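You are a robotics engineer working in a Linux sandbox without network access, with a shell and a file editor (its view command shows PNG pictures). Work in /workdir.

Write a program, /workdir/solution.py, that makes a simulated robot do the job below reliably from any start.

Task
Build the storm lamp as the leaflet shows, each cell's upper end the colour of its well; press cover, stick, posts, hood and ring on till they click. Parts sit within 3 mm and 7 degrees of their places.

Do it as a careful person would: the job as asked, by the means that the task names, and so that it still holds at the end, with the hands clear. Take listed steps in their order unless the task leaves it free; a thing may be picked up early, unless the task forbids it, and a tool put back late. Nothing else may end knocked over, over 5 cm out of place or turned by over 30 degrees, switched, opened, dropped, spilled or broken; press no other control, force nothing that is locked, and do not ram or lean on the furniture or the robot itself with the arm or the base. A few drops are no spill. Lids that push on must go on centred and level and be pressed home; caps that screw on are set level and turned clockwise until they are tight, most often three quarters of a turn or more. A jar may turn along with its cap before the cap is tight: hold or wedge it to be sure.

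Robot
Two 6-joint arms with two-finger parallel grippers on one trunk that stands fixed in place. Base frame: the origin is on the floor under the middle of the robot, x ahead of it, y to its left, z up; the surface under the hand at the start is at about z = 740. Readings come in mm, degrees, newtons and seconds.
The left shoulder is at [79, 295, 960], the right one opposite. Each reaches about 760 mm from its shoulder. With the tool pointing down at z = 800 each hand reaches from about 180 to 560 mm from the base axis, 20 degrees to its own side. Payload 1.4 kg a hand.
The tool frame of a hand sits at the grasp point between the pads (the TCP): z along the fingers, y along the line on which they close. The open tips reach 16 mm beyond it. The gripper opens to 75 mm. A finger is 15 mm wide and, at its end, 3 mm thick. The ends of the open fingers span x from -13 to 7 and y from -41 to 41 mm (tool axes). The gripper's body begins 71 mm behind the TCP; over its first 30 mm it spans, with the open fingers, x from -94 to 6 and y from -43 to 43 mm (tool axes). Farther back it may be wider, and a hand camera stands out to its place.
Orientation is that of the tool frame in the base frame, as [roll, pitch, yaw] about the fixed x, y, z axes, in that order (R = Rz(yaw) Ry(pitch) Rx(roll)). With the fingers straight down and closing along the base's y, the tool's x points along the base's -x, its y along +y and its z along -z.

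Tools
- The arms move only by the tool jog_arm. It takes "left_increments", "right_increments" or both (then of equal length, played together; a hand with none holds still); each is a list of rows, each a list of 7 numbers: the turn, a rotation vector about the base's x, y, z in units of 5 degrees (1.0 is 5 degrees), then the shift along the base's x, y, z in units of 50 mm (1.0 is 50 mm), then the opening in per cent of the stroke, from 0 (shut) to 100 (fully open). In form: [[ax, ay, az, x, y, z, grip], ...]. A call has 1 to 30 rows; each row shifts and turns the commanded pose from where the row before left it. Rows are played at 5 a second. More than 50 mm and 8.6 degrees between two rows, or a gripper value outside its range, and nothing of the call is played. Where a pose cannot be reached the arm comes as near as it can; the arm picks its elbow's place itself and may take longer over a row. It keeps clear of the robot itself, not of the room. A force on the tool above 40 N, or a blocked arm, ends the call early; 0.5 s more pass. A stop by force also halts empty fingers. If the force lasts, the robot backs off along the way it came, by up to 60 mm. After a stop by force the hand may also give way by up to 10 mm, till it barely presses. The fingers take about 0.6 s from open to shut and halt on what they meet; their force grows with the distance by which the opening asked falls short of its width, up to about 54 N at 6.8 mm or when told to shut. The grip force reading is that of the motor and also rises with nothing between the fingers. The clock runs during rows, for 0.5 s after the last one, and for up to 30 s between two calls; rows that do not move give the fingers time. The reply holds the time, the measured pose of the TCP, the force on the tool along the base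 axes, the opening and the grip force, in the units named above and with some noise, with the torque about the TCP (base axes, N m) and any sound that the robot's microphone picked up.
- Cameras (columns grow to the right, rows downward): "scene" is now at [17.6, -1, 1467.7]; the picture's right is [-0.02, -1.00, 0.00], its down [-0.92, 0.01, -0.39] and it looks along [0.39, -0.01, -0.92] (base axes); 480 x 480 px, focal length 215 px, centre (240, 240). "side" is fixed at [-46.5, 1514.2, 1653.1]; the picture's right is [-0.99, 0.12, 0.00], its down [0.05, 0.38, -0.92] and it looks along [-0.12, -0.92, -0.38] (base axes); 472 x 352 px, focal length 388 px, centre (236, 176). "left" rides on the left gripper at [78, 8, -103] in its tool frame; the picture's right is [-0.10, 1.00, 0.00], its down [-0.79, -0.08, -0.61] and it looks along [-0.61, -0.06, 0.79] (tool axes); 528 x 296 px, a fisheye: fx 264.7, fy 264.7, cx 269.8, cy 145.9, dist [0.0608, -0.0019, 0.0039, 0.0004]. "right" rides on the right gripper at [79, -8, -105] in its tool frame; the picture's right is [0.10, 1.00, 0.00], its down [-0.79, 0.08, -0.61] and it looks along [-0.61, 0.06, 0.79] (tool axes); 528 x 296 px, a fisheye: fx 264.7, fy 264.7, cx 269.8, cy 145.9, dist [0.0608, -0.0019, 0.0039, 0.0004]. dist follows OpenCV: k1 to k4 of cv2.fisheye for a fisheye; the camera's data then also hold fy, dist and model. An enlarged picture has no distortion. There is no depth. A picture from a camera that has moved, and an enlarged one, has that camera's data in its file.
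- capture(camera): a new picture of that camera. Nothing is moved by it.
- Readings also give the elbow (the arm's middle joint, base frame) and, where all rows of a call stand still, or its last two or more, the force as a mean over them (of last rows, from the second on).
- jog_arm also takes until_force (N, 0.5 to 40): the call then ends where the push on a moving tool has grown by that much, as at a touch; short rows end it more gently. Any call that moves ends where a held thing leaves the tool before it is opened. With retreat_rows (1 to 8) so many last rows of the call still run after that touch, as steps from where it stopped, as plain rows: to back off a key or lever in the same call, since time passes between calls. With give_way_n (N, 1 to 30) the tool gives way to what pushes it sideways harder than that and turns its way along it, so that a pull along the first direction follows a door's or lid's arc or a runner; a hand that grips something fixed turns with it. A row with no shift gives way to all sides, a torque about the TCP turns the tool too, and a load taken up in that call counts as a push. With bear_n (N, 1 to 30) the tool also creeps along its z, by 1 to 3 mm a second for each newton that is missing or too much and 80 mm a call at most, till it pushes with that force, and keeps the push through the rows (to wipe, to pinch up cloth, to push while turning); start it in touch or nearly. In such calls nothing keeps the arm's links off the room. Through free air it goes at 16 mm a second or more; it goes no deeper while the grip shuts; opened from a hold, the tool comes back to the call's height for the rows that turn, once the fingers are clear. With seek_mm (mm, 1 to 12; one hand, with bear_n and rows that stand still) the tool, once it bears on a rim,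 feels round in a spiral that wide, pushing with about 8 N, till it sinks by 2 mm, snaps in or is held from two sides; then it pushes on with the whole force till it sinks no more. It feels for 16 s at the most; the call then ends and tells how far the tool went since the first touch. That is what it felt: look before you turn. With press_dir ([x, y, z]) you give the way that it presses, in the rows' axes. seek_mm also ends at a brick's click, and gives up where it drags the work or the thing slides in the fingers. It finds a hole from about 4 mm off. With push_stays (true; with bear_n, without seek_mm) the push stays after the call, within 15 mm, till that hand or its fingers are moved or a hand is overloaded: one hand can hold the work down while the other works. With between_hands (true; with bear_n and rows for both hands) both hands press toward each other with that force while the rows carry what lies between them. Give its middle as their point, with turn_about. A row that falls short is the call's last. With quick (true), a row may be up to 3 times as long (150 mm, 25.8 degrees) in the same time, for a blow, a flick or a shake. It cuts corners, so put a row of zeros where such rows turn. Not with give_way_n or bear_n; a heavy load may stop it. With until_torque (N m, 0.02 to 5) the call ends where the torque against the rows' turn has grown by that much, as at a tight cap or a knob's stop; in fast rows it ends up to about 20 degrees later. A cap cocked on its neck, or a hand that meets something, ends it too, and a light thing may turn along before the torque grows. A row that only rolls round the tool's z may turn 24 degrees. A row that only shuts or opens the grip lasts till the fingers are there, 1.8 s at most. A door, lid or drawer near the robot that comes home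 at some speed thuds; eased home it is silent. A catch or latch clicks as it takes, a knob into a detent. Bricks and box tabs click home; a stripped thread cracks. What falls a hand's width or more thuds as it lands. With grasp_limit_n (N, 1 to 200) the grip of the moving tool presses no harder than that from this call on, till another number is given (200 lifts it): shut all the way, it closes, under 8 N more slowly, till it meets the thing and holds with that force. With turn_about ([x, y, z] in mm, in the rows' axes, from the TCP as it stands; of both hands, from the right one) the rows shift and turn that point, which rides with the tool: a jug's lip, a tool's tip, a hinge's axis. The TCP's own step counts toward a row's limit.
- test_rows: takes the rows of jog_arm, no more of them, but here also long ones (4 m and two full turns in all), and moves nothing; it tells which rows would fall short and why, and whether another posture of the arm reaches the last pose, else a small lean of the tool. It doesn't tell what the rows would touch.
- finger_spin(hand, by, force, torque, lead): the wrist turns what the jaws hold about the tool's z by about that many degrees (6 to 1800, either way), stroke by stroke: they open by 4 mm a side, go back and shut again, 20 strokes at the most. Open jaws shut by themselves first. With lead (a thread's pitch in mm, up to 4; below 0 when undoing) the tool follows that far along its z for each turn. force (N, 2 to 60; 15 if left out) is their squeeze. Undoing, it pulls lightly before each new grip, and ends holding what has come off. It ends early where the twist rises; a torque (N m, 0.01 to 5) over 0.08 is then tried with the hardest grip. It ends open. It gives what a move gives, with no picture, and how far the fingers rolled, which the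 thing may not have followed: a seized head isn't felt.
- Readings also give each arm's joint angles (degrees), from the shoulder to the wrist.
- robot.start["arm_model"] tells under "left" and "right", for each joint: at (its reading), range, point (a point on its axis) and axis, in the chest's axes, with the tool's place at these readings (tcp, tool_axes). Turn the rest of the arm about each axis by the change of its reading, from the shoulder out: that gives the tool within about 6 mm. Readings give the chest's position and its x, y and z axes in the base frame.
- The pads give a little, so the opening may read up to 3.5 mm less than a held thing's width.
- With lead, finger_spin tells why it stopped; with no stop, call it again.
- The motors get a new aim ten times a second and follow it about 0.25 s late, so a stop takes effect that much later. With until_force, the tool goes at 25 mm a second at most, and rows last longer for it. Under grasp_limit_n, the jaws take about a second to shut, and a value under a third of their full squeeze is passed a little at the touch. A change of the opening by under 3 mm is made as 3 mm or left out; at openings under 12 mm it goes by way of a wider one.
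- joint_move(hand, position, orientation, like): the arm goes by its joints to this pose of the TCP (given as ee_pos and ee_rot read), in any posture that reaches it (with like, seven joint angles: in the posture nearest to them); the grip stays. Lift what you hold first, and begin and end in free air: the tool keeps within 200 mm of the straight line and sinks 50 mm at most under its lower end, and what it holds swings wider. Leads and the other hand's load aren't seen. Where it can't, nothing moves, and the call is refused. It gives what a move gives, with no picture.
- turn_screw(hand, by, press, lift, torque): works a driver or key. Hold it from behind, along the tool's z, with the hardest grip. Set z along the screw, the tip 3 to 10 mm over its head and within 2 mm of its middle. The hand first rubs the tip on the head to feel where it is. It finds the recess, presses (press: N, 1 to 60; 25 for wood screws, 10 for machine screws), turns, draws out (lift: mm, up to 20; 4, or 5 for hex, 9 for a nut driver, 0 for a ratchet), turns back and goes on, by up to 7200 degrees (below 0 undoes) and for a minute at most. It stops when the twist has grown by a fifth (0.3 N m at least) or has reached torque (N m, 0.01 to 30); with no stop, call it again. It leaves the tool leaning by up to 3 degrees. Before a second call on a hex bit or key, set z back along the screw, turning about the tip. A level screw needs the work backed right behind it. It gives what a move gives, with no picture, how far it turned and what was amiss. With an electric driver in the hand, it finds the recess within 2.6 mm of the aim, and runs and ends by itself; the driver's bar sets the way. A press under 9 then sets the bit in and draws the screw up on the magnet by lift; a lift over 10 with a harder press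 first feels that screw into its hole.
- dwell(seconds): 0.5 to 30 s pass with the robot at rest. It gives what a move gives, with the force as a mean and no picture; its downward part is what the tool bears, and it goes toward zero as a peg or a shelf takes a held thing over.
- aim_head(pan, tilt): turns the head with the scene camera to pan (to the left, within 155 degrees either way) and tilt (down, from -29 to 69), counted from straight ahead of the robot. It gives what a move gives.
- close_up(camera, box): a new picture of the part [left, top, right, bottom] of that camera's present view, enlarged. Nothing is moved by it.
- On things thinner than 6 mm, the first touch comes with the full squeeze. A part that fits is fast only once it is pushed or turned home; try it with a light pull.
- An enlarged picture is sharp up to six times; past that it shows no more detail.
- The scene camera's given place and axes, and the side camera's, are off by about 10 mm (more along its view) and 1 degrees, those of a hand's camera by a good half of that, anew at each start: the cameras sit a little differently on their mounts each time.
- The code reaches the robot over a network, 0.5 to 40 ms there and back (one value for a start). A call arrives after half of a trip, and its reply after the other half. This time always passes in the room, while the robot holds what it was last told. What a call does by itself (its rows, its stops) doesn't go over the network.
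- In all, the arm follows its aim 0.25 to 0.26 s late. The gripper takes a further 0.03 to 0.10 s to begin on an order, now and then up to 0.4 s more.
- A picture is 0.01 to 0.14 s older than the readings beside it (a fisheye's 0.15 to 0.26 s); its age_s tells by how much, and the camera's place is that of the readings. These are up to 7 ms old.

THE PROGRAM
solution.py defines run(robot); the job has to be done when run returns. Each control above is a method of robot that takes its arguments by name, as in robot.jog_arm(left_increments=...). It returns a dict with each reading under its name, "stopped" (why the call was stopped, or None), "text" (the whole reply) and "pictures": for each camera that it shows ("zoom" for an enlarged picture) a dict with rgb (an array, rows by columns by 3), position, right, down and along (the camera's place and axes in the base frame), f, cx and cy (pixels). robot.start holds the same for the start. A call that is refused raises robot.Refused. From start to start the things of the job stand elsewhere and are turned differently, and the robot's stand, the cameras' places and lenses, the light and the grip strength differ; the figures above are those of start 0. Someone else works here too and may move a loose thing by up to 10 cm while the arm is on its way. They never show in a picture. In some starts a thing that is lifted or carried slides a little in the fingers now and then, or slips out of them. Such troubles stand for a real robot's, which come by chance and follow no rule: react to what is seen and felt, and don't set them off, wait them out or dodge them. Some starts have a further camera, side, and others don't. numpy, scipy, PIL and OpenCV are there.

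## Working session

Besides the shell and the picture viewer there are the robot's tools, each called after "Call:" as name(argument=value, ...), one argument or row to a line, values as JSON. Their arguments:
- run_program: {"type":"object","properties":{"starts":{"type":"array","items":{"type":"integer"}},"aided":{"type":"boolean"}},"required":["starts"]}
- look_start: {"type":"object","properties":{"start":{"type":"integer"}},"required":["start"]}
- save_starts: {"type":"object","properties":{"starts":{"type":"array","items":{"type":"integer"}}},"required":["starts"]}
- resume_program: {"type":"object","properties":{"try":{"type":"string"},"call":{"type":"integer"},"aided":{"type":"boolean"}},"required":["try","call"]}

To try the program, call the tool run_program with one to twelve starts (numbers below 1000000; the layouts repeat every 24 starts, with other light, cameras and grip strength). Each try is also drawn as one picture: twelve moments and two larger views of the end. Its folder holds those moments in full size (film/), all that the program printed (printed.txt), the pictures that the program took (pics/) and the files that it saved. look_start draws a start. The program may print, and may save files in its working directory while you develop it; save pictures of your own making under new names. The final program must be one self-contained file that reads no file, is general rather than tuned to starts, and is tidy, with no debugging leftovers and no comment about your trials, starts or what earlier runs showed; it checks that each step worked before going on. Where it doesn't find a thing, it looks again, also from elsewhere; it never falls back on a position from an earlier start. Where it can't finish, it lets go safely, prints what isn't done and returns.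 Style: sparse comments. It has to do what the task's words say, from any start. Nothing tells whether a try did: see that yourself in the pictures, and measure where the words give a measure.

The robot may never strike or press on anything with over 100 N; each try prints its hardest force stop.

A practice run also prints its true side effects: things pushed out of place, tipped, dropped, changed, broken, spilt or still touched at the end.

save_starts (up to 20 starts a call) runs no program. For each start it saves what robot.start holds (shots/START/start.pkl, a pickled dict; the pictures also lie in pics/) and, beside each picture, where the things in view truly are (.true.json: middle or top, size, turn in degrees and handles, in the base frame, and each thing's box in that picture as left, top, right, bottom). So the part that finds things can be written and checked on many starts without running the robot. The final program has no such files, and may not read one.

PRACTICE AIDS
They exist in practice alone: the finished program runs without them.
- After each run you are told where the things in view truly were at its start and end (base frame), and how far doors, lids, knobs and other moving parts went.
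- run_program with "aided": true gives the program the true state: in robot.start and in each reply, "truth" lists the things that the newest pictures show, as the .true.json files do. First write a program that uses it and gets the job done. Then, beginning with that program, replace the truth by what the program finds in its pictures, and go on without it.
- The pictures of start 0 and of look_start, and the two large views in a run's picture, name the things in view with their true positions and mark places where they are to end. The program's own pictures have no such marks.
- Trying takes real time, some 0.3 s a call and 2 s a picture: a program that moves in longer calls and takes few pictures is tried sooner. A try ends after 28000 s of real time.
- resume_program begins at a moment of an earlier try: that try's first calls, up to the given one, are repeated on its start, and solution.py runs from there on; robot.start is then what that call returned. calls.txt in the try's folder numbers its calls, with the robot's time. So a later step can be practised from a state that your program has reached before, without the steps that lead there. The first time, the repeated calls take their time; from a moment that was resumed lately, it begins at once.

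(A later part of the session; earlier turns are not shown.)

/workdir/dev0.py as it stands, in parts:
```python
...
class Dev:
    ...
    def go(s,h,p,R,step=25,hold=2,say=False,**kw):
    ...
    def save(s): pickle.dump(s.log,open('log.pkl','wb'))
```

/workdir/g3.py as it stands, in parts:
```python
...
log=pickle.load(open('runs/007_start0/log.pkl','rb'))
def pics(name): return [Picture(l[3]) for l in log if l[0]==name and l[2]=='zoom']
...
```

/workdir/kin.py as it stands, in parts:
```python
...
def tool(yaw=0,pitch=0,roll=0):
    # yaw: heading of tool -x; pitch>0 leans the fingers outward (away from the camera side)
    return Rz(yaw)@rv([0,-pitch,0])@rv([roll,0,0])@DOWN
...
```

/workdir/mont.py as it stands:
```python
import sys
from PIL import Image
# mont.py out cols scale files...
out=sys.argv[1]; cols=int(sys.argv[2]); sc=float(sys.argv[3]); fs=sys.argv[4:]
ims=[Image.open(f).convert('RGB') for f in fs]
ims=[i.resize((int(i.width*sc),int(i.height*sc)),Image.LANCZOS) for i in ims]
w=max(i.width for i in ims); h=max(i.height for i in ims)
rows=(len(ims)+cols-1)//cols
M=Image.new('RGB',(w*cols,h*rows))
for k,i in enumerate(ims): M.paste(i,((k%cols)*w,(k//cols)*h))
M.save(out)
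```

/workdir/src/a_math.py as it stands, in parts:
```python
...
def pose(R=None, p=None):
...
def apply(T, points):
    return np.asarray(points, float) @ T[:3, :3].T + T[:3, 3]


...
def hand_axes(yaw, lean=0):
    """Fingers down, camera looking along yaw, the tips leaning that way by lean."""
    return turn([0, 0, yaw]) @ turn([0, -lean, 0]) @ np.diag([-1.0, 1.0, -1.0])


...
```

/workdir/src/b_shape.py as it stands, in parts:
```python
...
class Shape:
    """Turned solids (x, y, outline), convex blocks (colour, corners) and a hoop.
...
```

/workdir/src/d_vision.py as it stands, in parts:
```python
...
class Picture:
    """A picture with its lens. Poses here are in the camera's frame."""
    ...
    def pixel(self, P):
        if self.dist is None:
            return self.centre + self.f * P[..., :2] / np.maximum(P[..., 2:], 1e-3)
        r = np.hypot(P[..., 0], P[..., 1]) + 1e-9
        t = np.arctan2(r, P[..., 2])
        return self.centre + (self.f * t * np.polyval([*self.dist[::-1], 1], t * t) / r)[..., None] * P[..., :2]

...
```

View /workdir/pics/a.png

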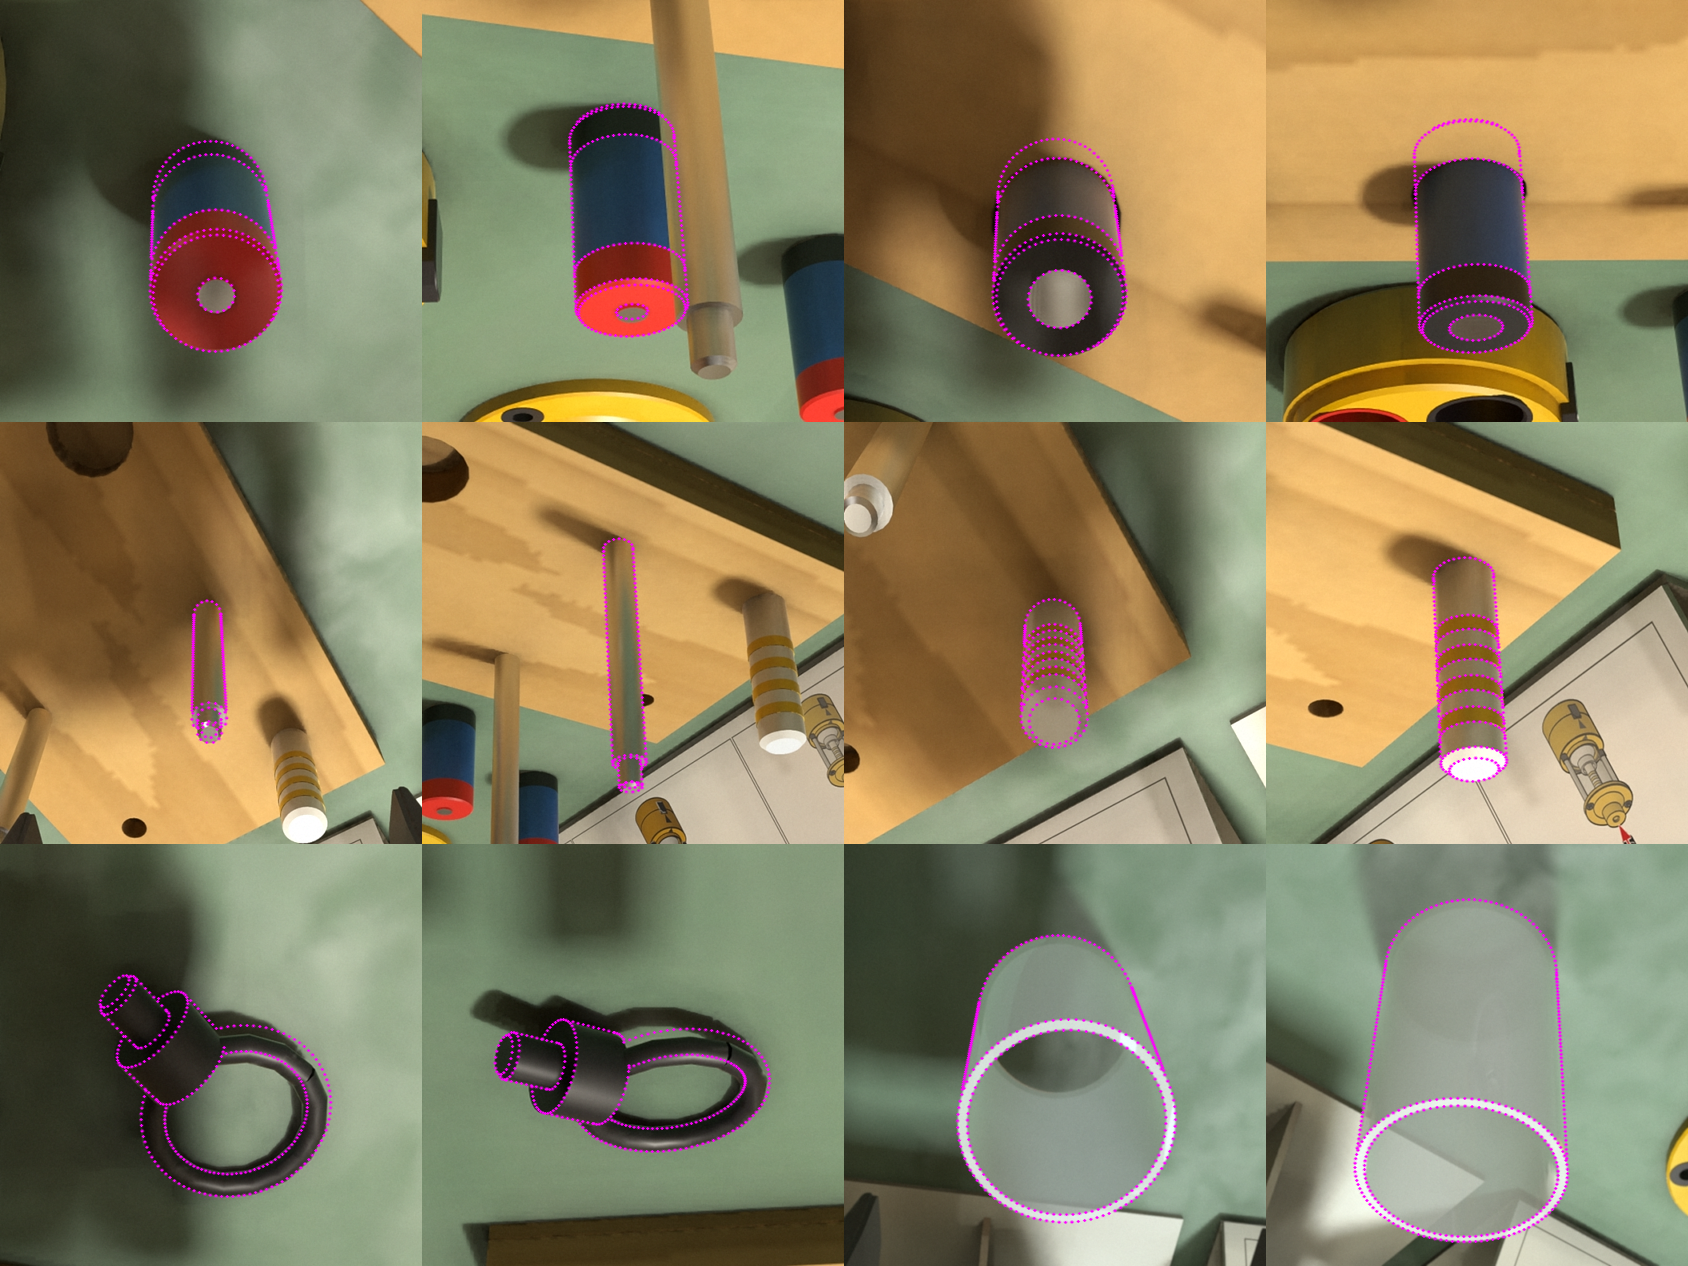

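Call:
run_program(
  starts=[3],
  aided=true,
)

```text
start 3: the program ran to its end; ended at 61 s after 55 calls; force stops 0; side effects: none; picture: runs/008_start3/film.png
truly, at the start (base frame, mm): lamp base middle [276.0, -161.0, 757.0], turned -75.0 degrees; lamp cell middle [331.0, 100.0, 770.0], turned -12.0 degrees; lamp cell middle [398.0, 214.0, 765.0], turned -144.0 degrees; lamp cell middle [265.0, 20.0, 770.0], turned 90.0 degrees; lamp cell middle [330.0, 20.0, 770.0], turned 90.0 degrees; reflector middle [441.0, -73.0, 753.0], turned 115.0 degrees; clear globe middle [430.0, -352.0, 784.0], turned -114.0 degrees; cell cover middle [292.0, -368.0, 770.0], turned -61.0 degrees; light stick middle [465.0, 100.0, 781.0], turned -90.0 degrees; guard post middle [400.0, 100.0, 798.0], turned -90.0 degrees; guard post middle [400.0, 20.0, 798.0], turned -90.0 degrees; lamp hood middle [423.0, -205.0, 756.0], turned -110.0 degrees; carrying ring middle [246.0, 188.0, 748.0], turned -36.0 degrees; lamp parts board middle [365.0, 60.0, 749.0], turned -90.0 degrees; cross divider middle [312.0, 385.0, 782.0], turned -90.0 degrees; cross divider middle [364.0, 385.0, 782.0], turned -90.0 degrees
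truly, at the end (base frame, mm): lamp base middle [276.0, -161.0, 757.0], turned -75.0 degrees; lamp cell middle [331.0, 100.0, 770.0], turned -12.0 degrees; lamp cell middle [398.0, 214.0, 765.0], turned -144.0 degrees; lamp cell middle [265.0, 20.0, 770.0], turned 90.0 degrees; lamp cell middle [330.0, 20.0, 770.0], turned 90.0 degrees; reflector middle [441.0, -73.0, 753.0], turned 115.0 degrees; clear globe middle [430.0, -352.0, 784.0], turned -114.0 degrees; cell cover middle [292.0, -368.0, 770.0], turned -61.0 degrees; light stick middle [465.0, 100.0, 781.0], turned -90.0 degrees; guard post middle [400.0, 100.0, 798.0], turned -90.0 degrees; guard post middle [400.0, 20.0, 798.0], turned -90.0 degrees; lamp hood middle [423.0, -205.0, 756.0], turned -110.0 degrees; carrying ring middle [246.0, 188.0, 748.0], turned -36.0 degrees; lamp parts board middle [365.0, 60.0, 749.0], turned -90.0 degrees; storm lamp leaflet middle [624.0, -98.0, 873.0], turned -90.0 degrees; cross divider middle [312.0, 385.0, 782.0], turned -90.0 degrees
right [ 249.16 -250.29  930.  ] err [  -9.16 -109.91    2.6 ] [ 0.22 -0.17 64.04] [0.7, -3.3, 3.2] None ["right hand out of reach, approached as far as the arm can: row 12 (row 12: the arm would meet the robot's body; short by 7.0 mm and 4.0 degrees)"]
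right [ 249.16 -250.29  860.68] err [  -9.26 -110.01   71.82] [ 0.14  0.02 63.25] [0.3, -2.1, 2.4] None ["right hand out of reach, approached as far as the arm can: row 1 (row 1: the arm would meet the robot's body; short by 24.0 mm and 0.0 degrees)"]
right [ 300. -300.  980.] err [-28.8 -91.7  25.1] [ 17.43 -10.36  33.23] [-3.8, 3.5, -2.8] None ['right hand out of reach, approached as far as the arm can: row 9 (row 9: joint 4 at its end (1 is at the shoulder); short by 6.0 mm and 3.0 degrees)']
right [ 300. -110.  880.] err [ -27.1 -149.8   60.7] [ 1.64  1.83 12.14] [-0.3, -2.0, 1.3] None ['right hand out of reach, approached as far as the arm can: row 13 (row 13: joint 6 at its end (1 is at the shoulder); short by 9.0 mm and 5.0 degrees)']
```

```bash
cd /workdir; R=runs/008_start3; python3 mont.py pics/a.png 4 0.85 $(ls $R/pics/*zoom.png)
```

```text
(no output)
```

View /workdir/pics/a.png

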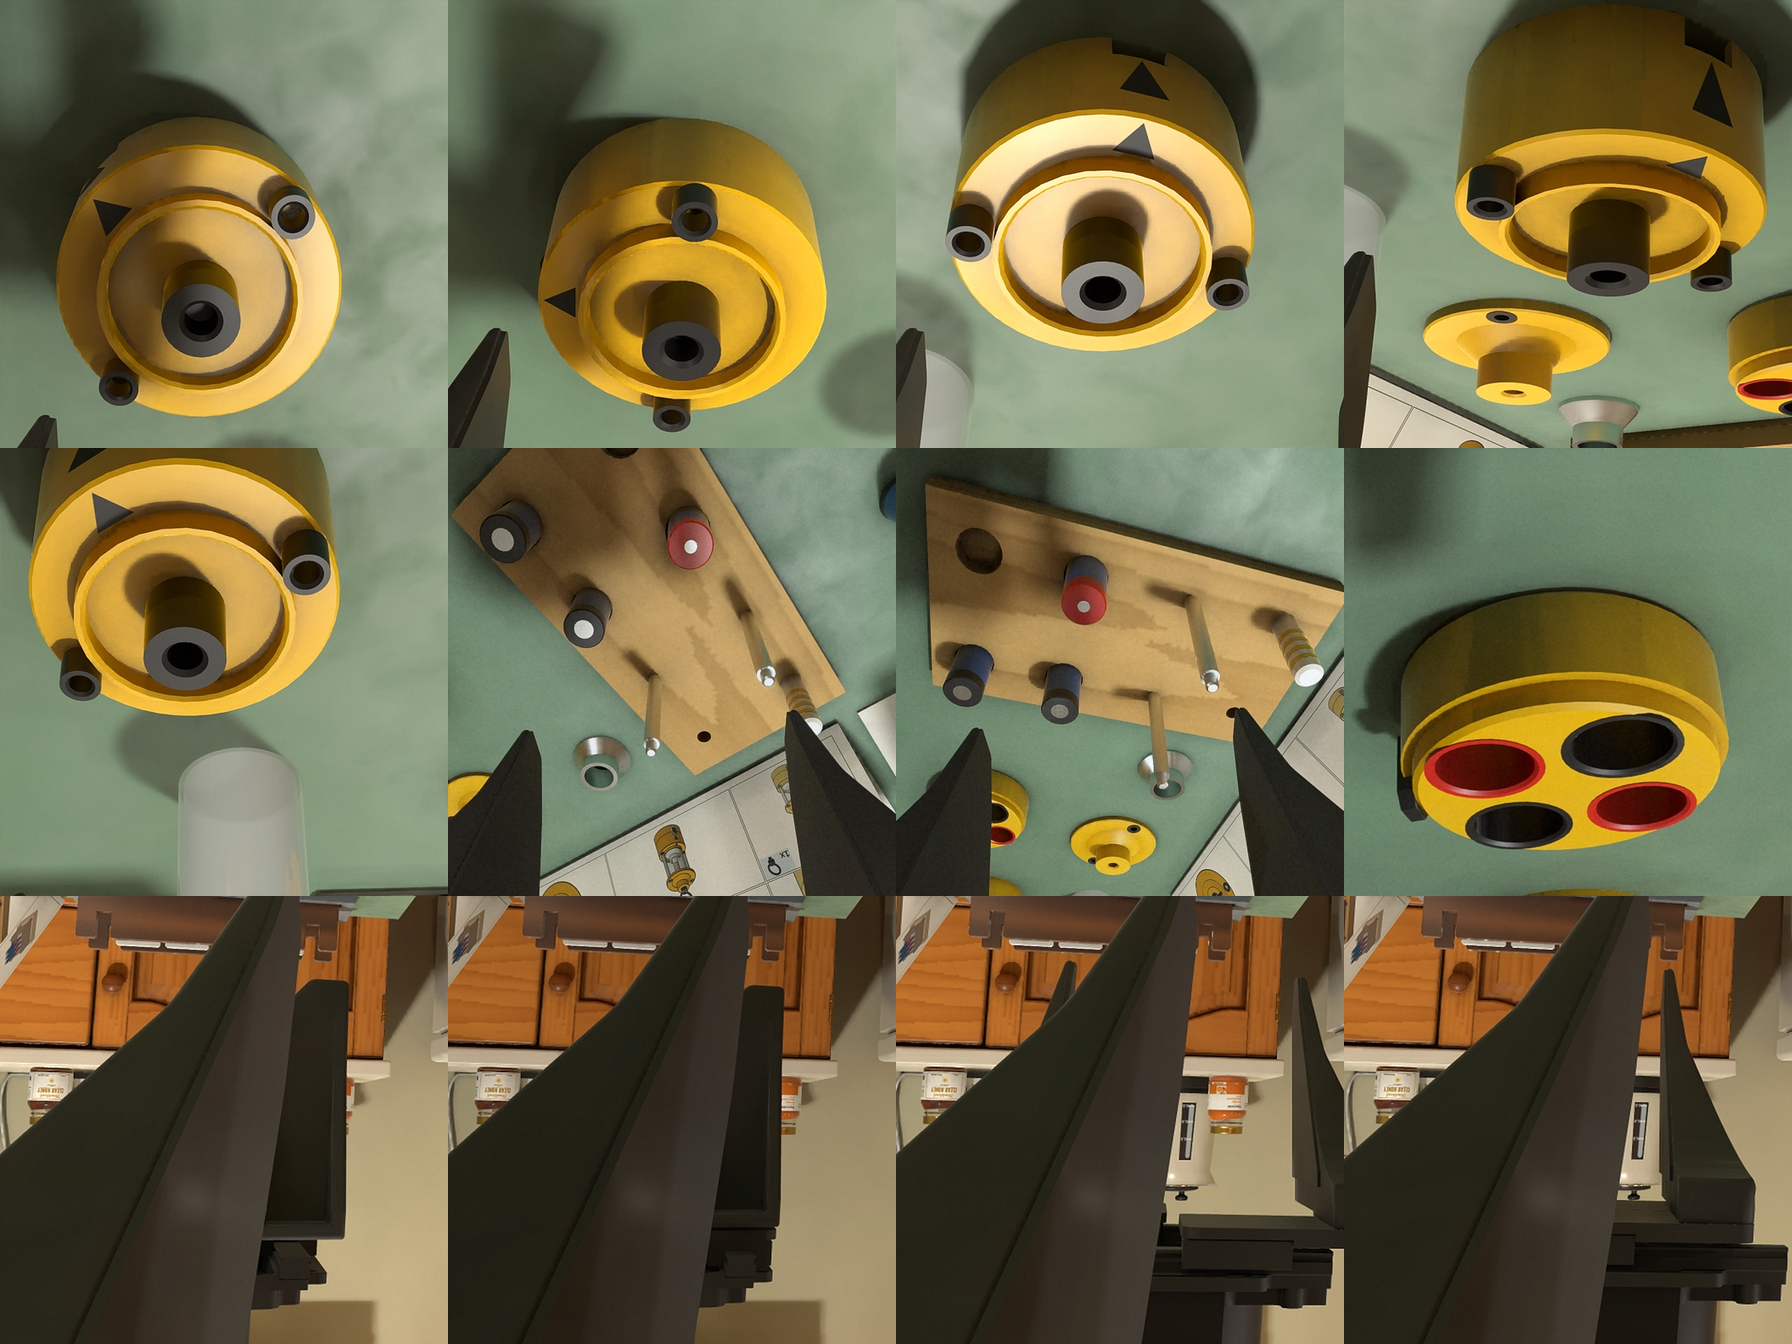

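```bash
cd /workdir; cat > g5.py <<'E'
from g4 import *
import g3
def cover(p):
    zt=p['zt']
    S=[(0,0,(0,0,'Y',46,0,'Y',46,p['z0'],'Y',p['r1'],zt,'Y',p['ro'],zt,'Y',p['ro'],p['zr'],'Y',p['ri'],p['zr'],'Y',p['rj'],p['zj'],'Y',p['rj'],zt,'Y',p['rs'],zt,'K',p['rs'],60,'K',p['rh'],60,'K',p['rb'],p['zb'],'K.',p['rb'],45))]
    for x in (1,-1): S.append((x*p['w'],0,(p['pr'],zt,'K',p['pr'],p['pz'],'K',p['ph'],p['pz'],'K',p['pb'],p['pzb'],'K.',p['pb'],zt)))
    tri=[(x,y,z) for x,y in ((0,-p['t0']),(p['tw'],-p['t1']),(-p['tw'],-p['t1'])) for z in (zt-1,zt+.1)]
    return Shape(S,[('K',tri)])
def base2(p):
    S=[(0,0,(0,0,'Y',46,0,'Y',46,p['zs'],'Y',p['r2'],p['zs'],'Y',p['r2'],p['zc'],'Y',p['r3'],p['zt'],'Y',0,p['zt']))]
    for x in (1,-1):
        for y in (1,-1):
            c='R' if x*y<0 else 'K'
            S.append((x*p['w'],y*p['w'],(p['ro'],p['zt']+.05,c,p['ri'],p['zt']+.05,'-',0,p['zt']+.05)))
    key=[(s*x,-y,z) for s in (1,-1) for y in (p['ky0'],p['ky1']) for x,z in ((p['kw'],p['kz0']),(p['kw'],p['kz1']),(p['kt'],p['kz2']))]
    return Shape(S,[('K',key)])
if __name__=='__main__':
    P0=pics('base')[:2]
    g3.log[:]=pickle.load(open('runs/008_start3/log.pkl','rb'))
    a=run('cover',cover,dict(z0=37,r1=45,zt=38,ro=32,zr=45,ri=30,rj=29.3,zj=44,rs=11,rh=6.6,rb=5.1,zb=58.5,w=39.5,pr=6.5,pz=50,ph=4.6,pb=3.4,pzb=48.8,t0=44,t1=35,tw=6),at(292,-368,740,-61),yaws=(0,-4,4),z=1,P=pics('cover')[:5])
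    par=dict(zs=25.2,r2=42.7,zc=31.5,r3=41.3,zt=33.4,w=18.5,ro=16,ri=14.2,ky0=43,ky1=48,kw=8,kz0=10,kz1=30,kt=4,kz2=34)
    a+=run('key',base2,par,at(275,-161,740,-75),yaws=(0,-4,4),z=1)
    save(a,cols=3)
E
python3 g5.py
cat > solution.py <<'E'
import sys; sys.path.insert(0,'/workdir')
from dev0 import *
def run(robot):
    D=Dev(robot); h='left'
    for y,g in ((-7,100),(-97,100),(-97,0),(83,100)):
        D.grip[h]=g
        D.go(h,[350,330,930],tool(y),hold=6)
        c=robot.start['pictures']['side']; d=np.array([360,330,1040])-c['position']
        u=np.array([c['cx'],c['cy']])+c['f']*np.array([d@c['right'],d@c['down']])/(d@c['along'])
        r=robot.close_up(camera='side',box=[int(u[0]-50),int(u[1]-50),int(u[0]+50),int(u[1]+50)])
        D.log.append(('side',h,'zoom',r['pictures']['zoom'],D.last,None))
    D.save()
E
```

```text
0.4 0.24 | 0.42 0.21 | 0.38 0.27 | 0.35 0.28 | 0.39 0.23 | 1.5219836235046387
cover {'z0': 38.93, 'r1': 45.07, 'zt': 40.05, 'ro': 32.58, 'zr': 46.96, 'ri': 30.78, 'rj': 29.57, 'zj': 45.75, 'rs': 11.99, 'rh': 6.69, 'rb': 6.68, 'zb': 60.08, 'w': 39.54, 'pr': 6.49, 'pz': 49.99, 'ph': 4.58, 'pb': 4.58, 'pzb': 50.06, 't0': 44.05, 't1': 34.04, 'tw': 6.01} 0.48891673441174743
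  cam true-read [-4.02 -0.27  4.38] [ 3.42  1.85 -0.93]
  cam true-read [-2.73  4.56  4.37] [ 3.26  2.28 -0.83]
  cam true-read [-0.45 -5.88 -7.76] [ 3.49  0.96 -0.75]
  cam true-read [  6.47  -2.65 -11.87] [ 3.61 -1.12 -1.45]
  cam true-read [-5.32 -0.5  -6.16] [3.39 1.61 0.04]
0.47 0.45 | 0.35441088676452637
key {'zs': 25.61, 'r2': 42.78, 'zc': 32.06, 'r3': 41.22, 'zt': 33.73, 'w': 18.45, 'ro': 16.14, 'ri': 14.21, 'ky0': 42.74, 'ky1': 47.22, 'kw': 7.51, 'kz0': 11.86, 'kz1': 29.55, 'kt': 3.97, 'kz2': 34.02} 0.5264847198992776
  cam true-read [ 8.69  1.23 -7.81] [ 2.39  0.18 -1.75]
```

View /workdir/pics/a.png

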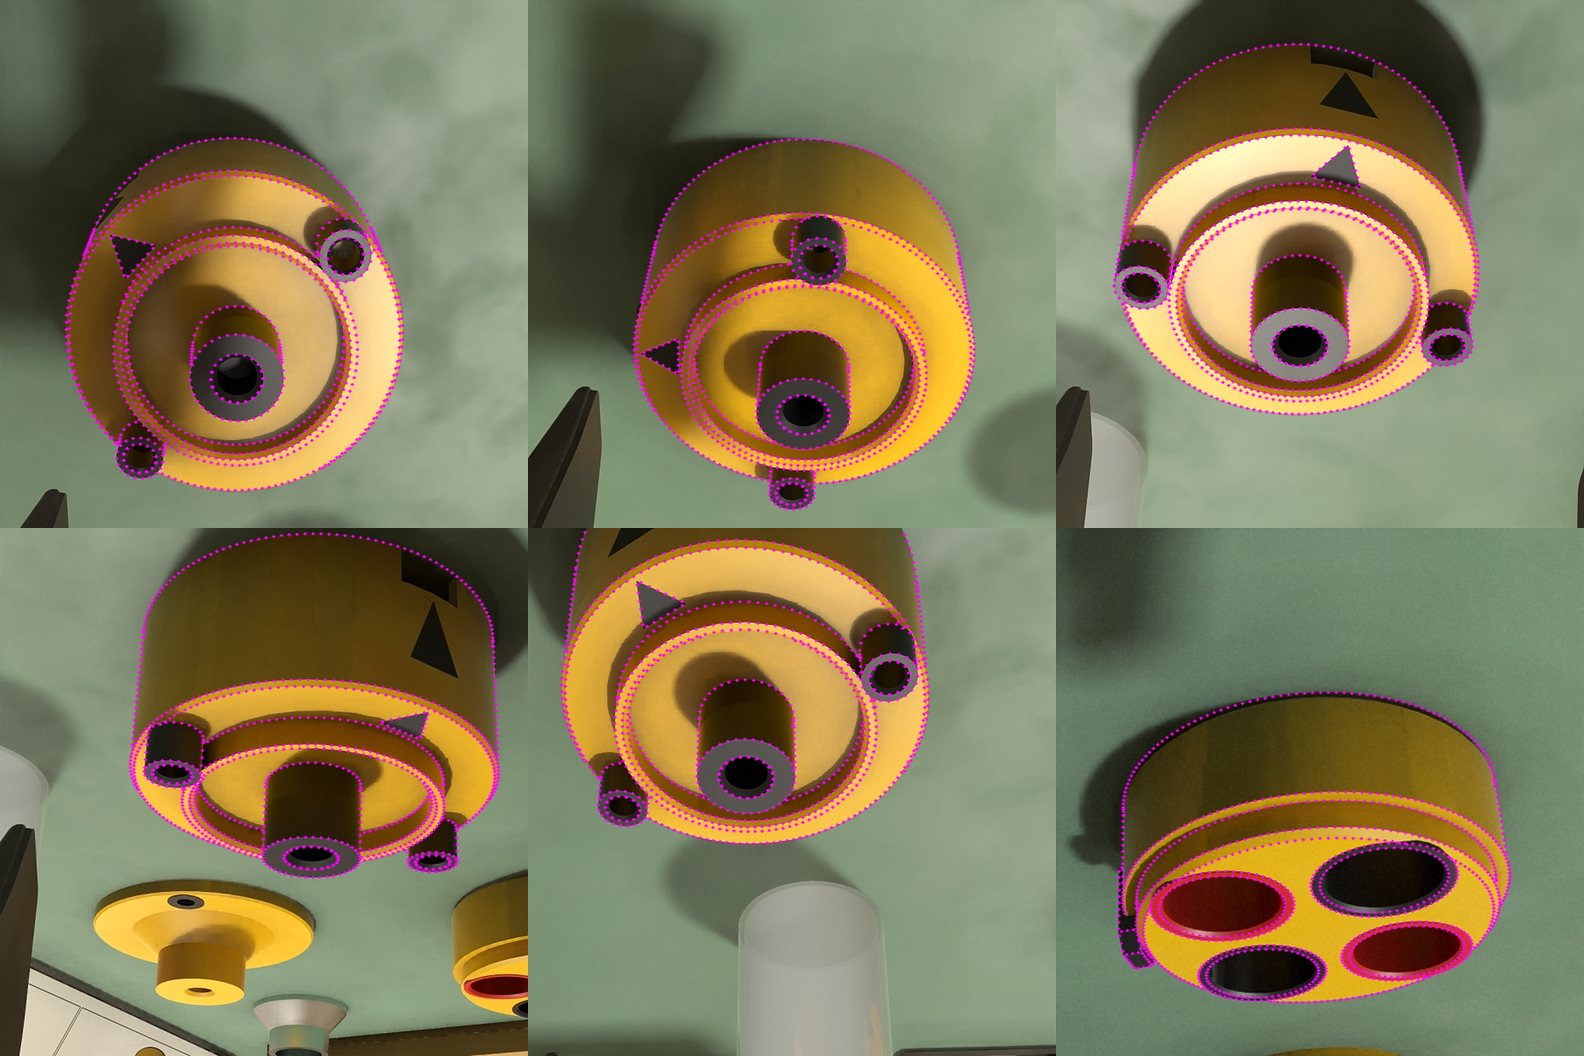

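Call:
run_program(
  starts=[0],
  aided=true,
)

```text
start 0: the program crashed; ended at 10 s after 7 calls; force stops 0; side effects: none; picture: runs/009_start0/film.png
truly, at the start (base frame, mm): lamp base middle [274.0, 5.0, 757.0], turned 101.0 degrees; lamp cell middle [433.0, -7.0, 765.0], turned -90.0 degrees; lamp cell middle [361.0, 38.0, 765.0], turned 112.0 degrees; lamp cell middle [215.0, 120.0, 770.0], turned 90.0 degrees; lamp cell middle [280.0, 120.0, 770.0], turned 90.0 degrees; reflector middle [318.0, -307.0, 753.0], turned 77.0 degrees; clear globe middle [406.0, -291.0, 784.0], turned -83.0 degrees; cell cover middle [221.0, -185.0, 770.0], turned -137.0 degrees; light stick middle [415.0, 200.0, 781.0], turned -90.0 degrees; guard post middle [350.0, 200.0, 798.0], turned -90.0 degrees; guard post middle [350.0, 120.0, 798.0], turned -90.0 degrees; lamp hood middle [391.0, -139.0, 756.0], turned -43.0 degrees; carrying ring middle [230.0, 290.0, 748.0], turned 51.0 degrees; lamp parts board middle [315.0, 160.0, 749.0], turned -90.0 degrees; cross divider middle [314.0, 485.0, 782.0], turned -90.0 degrees; cross divider middle [262.0, 485.0, 782.0], turned -90.0 degrees
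truly, at the end (base frame, mm): lamp base middle [274.0, 5.0, 757.0], turned 101.0 degrees; lamp cell middle [433.0, -7.0, 765.0], turned -90.0 degrees; lamp cell middle [361.0, 38.0, 765.0], turned 112.0 degrees; lamp cell middle [215.0, 120.0, 770.0], turned 90.0 degrees; lamp cell middle [280.0, 120.0, 770.0], turned 90.0 degrees; reflector middle [318.0, -307.0, 753.0], turned 77.0 degrees; clear globe middle [406.0, -291.0, 784.0], turned -83.0 degrees; cell cover middle [221.0, -185.0, 770.0], turned -137.0 degrees; light stick middle [415.0, 200.0, 781.0], turned -90.0 degrees; guard post middle [350.0, 200.0, 798.0], turned -90.0 degrees; guard post middle [350.0, 120.0, 798.0], turned -90.0 degrees; lamp hood middle [391.0, -139.0, 756.0], turned -43.0 degrees; carrying ring middle [230.0, 290.0, 748.0], turned 51.0 degrees; cross divider middle [314.0, 485.0, 782.0], turned -90.0 degrees; short mould wall middle [370.0, 485.0, 771.0], turned -90.0 degrees; cross divider middle [262.0, 485.0, 782.0], turned -90.0 degrees
Traceback (most recent call last):
  File "solution.py", line 7, in run
    D.go(h,[350,330,930],tool(y),hold=6)
    ~~~~^^^^^^^^^^^^^^^^^^^^^^^^^^^^^^^^
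  File "/workdir/dev0.py", line 15, in go
    r=s.r.jog_arm(**{h+'_increments':rows},**kw); s.last=r
Refused: the rows must be a list of 1 to 30 entries
```

```bash
cd /workdir; cat > g6.py <<'E'
from lib import *
import json
ims=[]
for f,y,ax in zip(sorted(glob.glob('runs/009_start0/pics/*zoom.png')),(-7,-97,-97),(0,1,1)):
    d=json.load(open(f[:-3]+'json')); d['rgb']=np.array(Image.open(f).convert('RGB')); p=Picture(d)
    T=inv(p.read)@pose(hand_axes(y),[350,330,930]); z=1.35
    im=cv2.resize((255*(p.rgb/255.)**.6).astype(np.uint8),None,fx=z,fy=z,interpolation=cv2.INTER_CUBIC)
    for a in range(-100,151,50):
        for b in range(-300,51,50):
            P=np.zeros(3);P[ax]=a;P[2]=b;u=(p.pixel(apply(T,P))*z).astype(int)
            cv2.circle(im,tuple(u),2,(255,0,0),-1); cv2.putText(im,f'{a},{b}',tuple(u+3),0,.33,(255,255,0))
    ims.append(im)
save(ims)
E
python3 g6.py
```

```text
(no output)
```

View /workdir/pics/a.png

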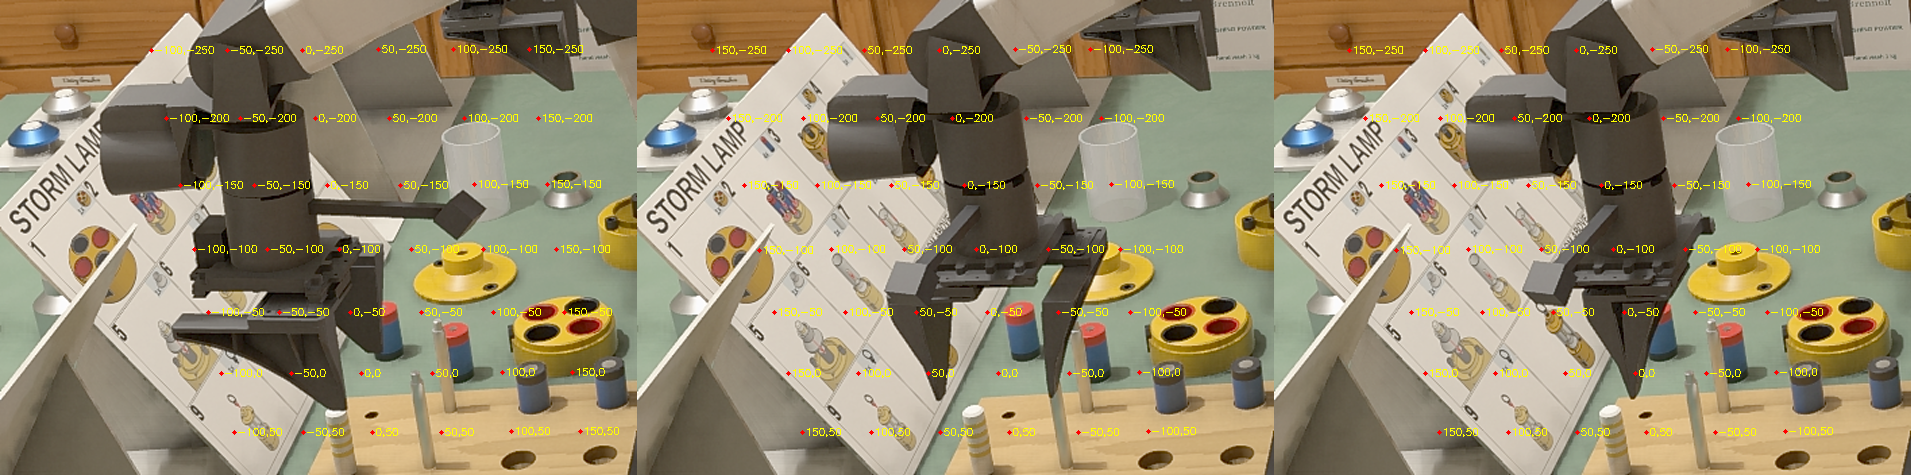

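```bash
cd /workdir
cat > solution.py <<'E'
import sys; sys.path.insert(0,'/workdir')
from dev0 import *
def run(robot):
    D=Dev(robot)
    D.go('left',[200,420,1000],tool(20)); D.go('right',[200,-420,1000],tool(-20))
    r=robot.aim_head(pan=0,tilt=50)
    for cam,box in (('scene',[100,100,380,380]),('side',[0,140,210,350])):
        try:
            r=robot.close_up(camera=cam,box=box); D.log.append((cam,'','zoom',r['pictures']['zoom'],None,r['truth']))
        except Exception as e: print(e)
    for t in r['truth']['things'] if isinstance(r['truth'],dict) else r['truth']:
        if 'lamp' not in t['name'] or 'leaf' in t['name']: print(t)
    for rows in ([[0,0,0,-1,-1,-1,100]]*4,[[0,0,0,0,0,-1,100]]*5,[[0,0,0,0,0,-4,100]]):
        r=robot.test_rows(left_increments=rows); print({k:v for k,v in r.items() if k not in('truth','pictures')})
    D.save()
E
```

```text
(no output)
```

Call:
run_program(
  starts=[0],
  aided=true,
)

```text
start 0: the program ran to its end; ended at 8 s after 8 calls; force stops 0; side effects: none; picture: runs/010_start0/film.png
truly, at the start (base frame, mm): lamp base middle [274.0, 5.0, 757.0], turned 101.0 degrees; lamp cell middle [433.0, -7.0, 765.0], turned -90.0 degrees; lamp cell middle [361.0, 38.0, 765.0], turned 112.0 degrees; lamp cell middle [215.0, 120.0, 770.0], turned 90.0 degrees; lamp cell middle [280.0, 120.0, 770.0], turned 90.0 degrees; reflector middle [318.0, -307.0, 753.0], turned 77.0 degrees; clear globe middle [406.0, -291.0, 784.0], turned -83.0 degrees; cell cover middle [221.0, -185.0, 770.0], turned -137.0 degrees; light stick middle [415.0, 200.0, 781.0], turned -90.0 degrees; guard post middle [350.0, 200.0, 798.0], turned -90.0 degrees; guard post middle [350.0, 120.0, 798.0], turned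 -90.0 degrees; lamp hood middle [391.0, -139.0, 756.0], turned -43.0 degrees; carrying ring middle [230.0, 290.0, 748.0], turned 51.0 degrees; lamp parts board middle [315.0, 160.0, 749.0], turned -90.0 degrees; cross divider middle [314.0, 485.0, 782.0], turned -90.0 degrees; cross divider middle [262.0, 485.0, 782.0], turned -90.0 degrees
truly, at the end (base frame, mm): lamp base middle [274.0, 5.0, 757.0], turned 101.0 degrees; lamp cell middle [433.0, -7.0, 765.0], turned -90.0 degrees; lamp cell middle [361.0, 38.0, 765.0], turned 112.0 degrees; lamp cell middle [215.0, 120.0, 770.0], turned 90.0 degrees; lamp cell middle [280.0, 120.0, 770.0], turned 90.0 degrees; reflector middle [318.0, -307.0, 753.0], turned 77.0 degrees; clear globe middle [406.0, -291.0, 784.0], turned -83.0 degrees; cell cover middle [221.0, -185.0, 770.0], turned -137.0 degrees; light stick middle [415.0, 200.0, 781.0], turned -90.0 degrees; guard post middle [350.0, 200.0, 798.0], turned -90.0 degrees; guard post middle [350.0, 120.0, 798.0], turned -90.0 degrees; lamp hood middle [391.0, -139.0, 756.0], turned -43.0 degrees; carrying ring middle [230.0, 290.0, 748.0], turned 51.0 degrees; cross divider middle [210.0, 485.0, 782.0], turned -90.0 degrees; cross divider middle [262.0, 485.0, 782.0], turned -90.0 degrees; cross divider middle [314.0, 485.0, 782.0], turned -90.0 degrees
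{'name': 'reflector', 'centre': [318.0, -307.0, 753.0], 'size': [49.0, 49.0, 26.0], 'yaw': 77.0, 'tilt': 0, 'foot_top_z': [740.0, 766.0]}
{'name': 'clear globe', 'centre': [406.0, -291.0, 784.0], 'size': [57.0, 57.0, 89.0], 'yaw': -83.0, 'tilt': 0, 'foot_top_z': [740.0, 829.0]}
{'name': 'cell cover', 'centre': [221.0, -185.0, 770.0], 'size': [92.0, 92.0, 60.0], 'yaw': -137.0, 'tilt': 0, 'foot_top_z': [740.0, 800.0]}
{'name': 'light stick', 'centre': [415.0, 200.0, 781.0], 'size': [16.0, 16.0, 70.0], 'yaw': -90.0, 'tilt': 0, 'foot_top_z': [746.0, 816.0]}
{'name': 'guard post', 'centre': [350.0, 200.0, 798.0], 'size': [10.0, 10.0, 98.0], 'yaw': -90.0, 'tilt': 0, 'foot_top_z': [749.0, 847.0]}
{'name': 'guard post', 'centre': [350.0, 120.0, 798.0], 'size': [10.0, 10.0, 98.0], 'yaw': -90.0, 'tilt': 0, 'foot_top_z': [749.0, 847.0]}
{'name': 'carrying ring', 'centre': [230.0, 290.0, 748.0], 'size': [46.0, 20.0, 65.0], 'yaw': 51.0, 'tilt': 101, 'foot_top_z': [731.0, 766.0]}
{'name': 'cross divider', 'centre': [210.0, 485.0, 782.0], 'size': [81.0, 4.0, 72.0], 'yaw': -90.0, 'tilt': 0, 'foot_top_z': [746.0, 818.0]}
{'name': 'cross divider', 'centre': [262.0, 485.0, 782.0], 'size': [81.0, 4.0, 72.0], 'yaw': -90.0, 'tilt': 0, 'foot_top_z': [746.0, 818.0]}
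{'name': 'cross divider', 'centre': [314.0, 485.0, 782.0], 'size': [81.0, 4.0, 72.0], 'yaw': -90.0, 'tilt': 0, 'foot_top_z': [746.0, 818.0]}
{'stopped': None, 'text': "left hand would fall short: row 2, 3, 4 (row 2: the arm would meet the robot's body; short by 57.0 mm and 0.0 degrees; no clear posture reaches the last pose from here)", 'left hand would fall short': "row 2, 3, 4 (row 2: the arm would meet the robot's body; short by 57.0 mm and 0.0 degrees; no clear posture reaches the last pose from here)"}
{'stopped': None, 'text': "left hand would fall short: row 5 (row 5: the arm would meet the robot's body; short by 5.0 mm and 0.0 degrees; no clear posture reaches the last pose from here; it does with the tool turned by [-14.0, 6.0, 0.0] degrees about the base axes)", 'left hand would fall short': "row 5 (row 5: the arm would meet the robot's body; short by 5.0 mm and 0.0 degrees; no clear posture reaches the last pose from here; it does with the tool turned by [-14.0, 6.0, 0.0] degrees about the base axes)"}
{'stopped': None, 'text': 'every row is in reach', 'every row is in reach': ''}
```

```bash
cd /workdir; R=$(ls -d runs/* | tail -1); python3 mont.py pics/a.png 2 2 $(ls $R/pics/*zoom.png); grep -h -o '{"name": "storm lamp leaflet[^}]*}' shots/1/pics/*.true.json | head -1
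```

```text
{"name": "storm lamp leaflet", "centre": [574.0, 2.0, 873.0], "size": [420.0, 193.0, 265.0], "yaw": -90.0, "tilt": 0, "foot_top_z": [740.0, 1005.0], "box": [50, 142, 301, 328]}
```

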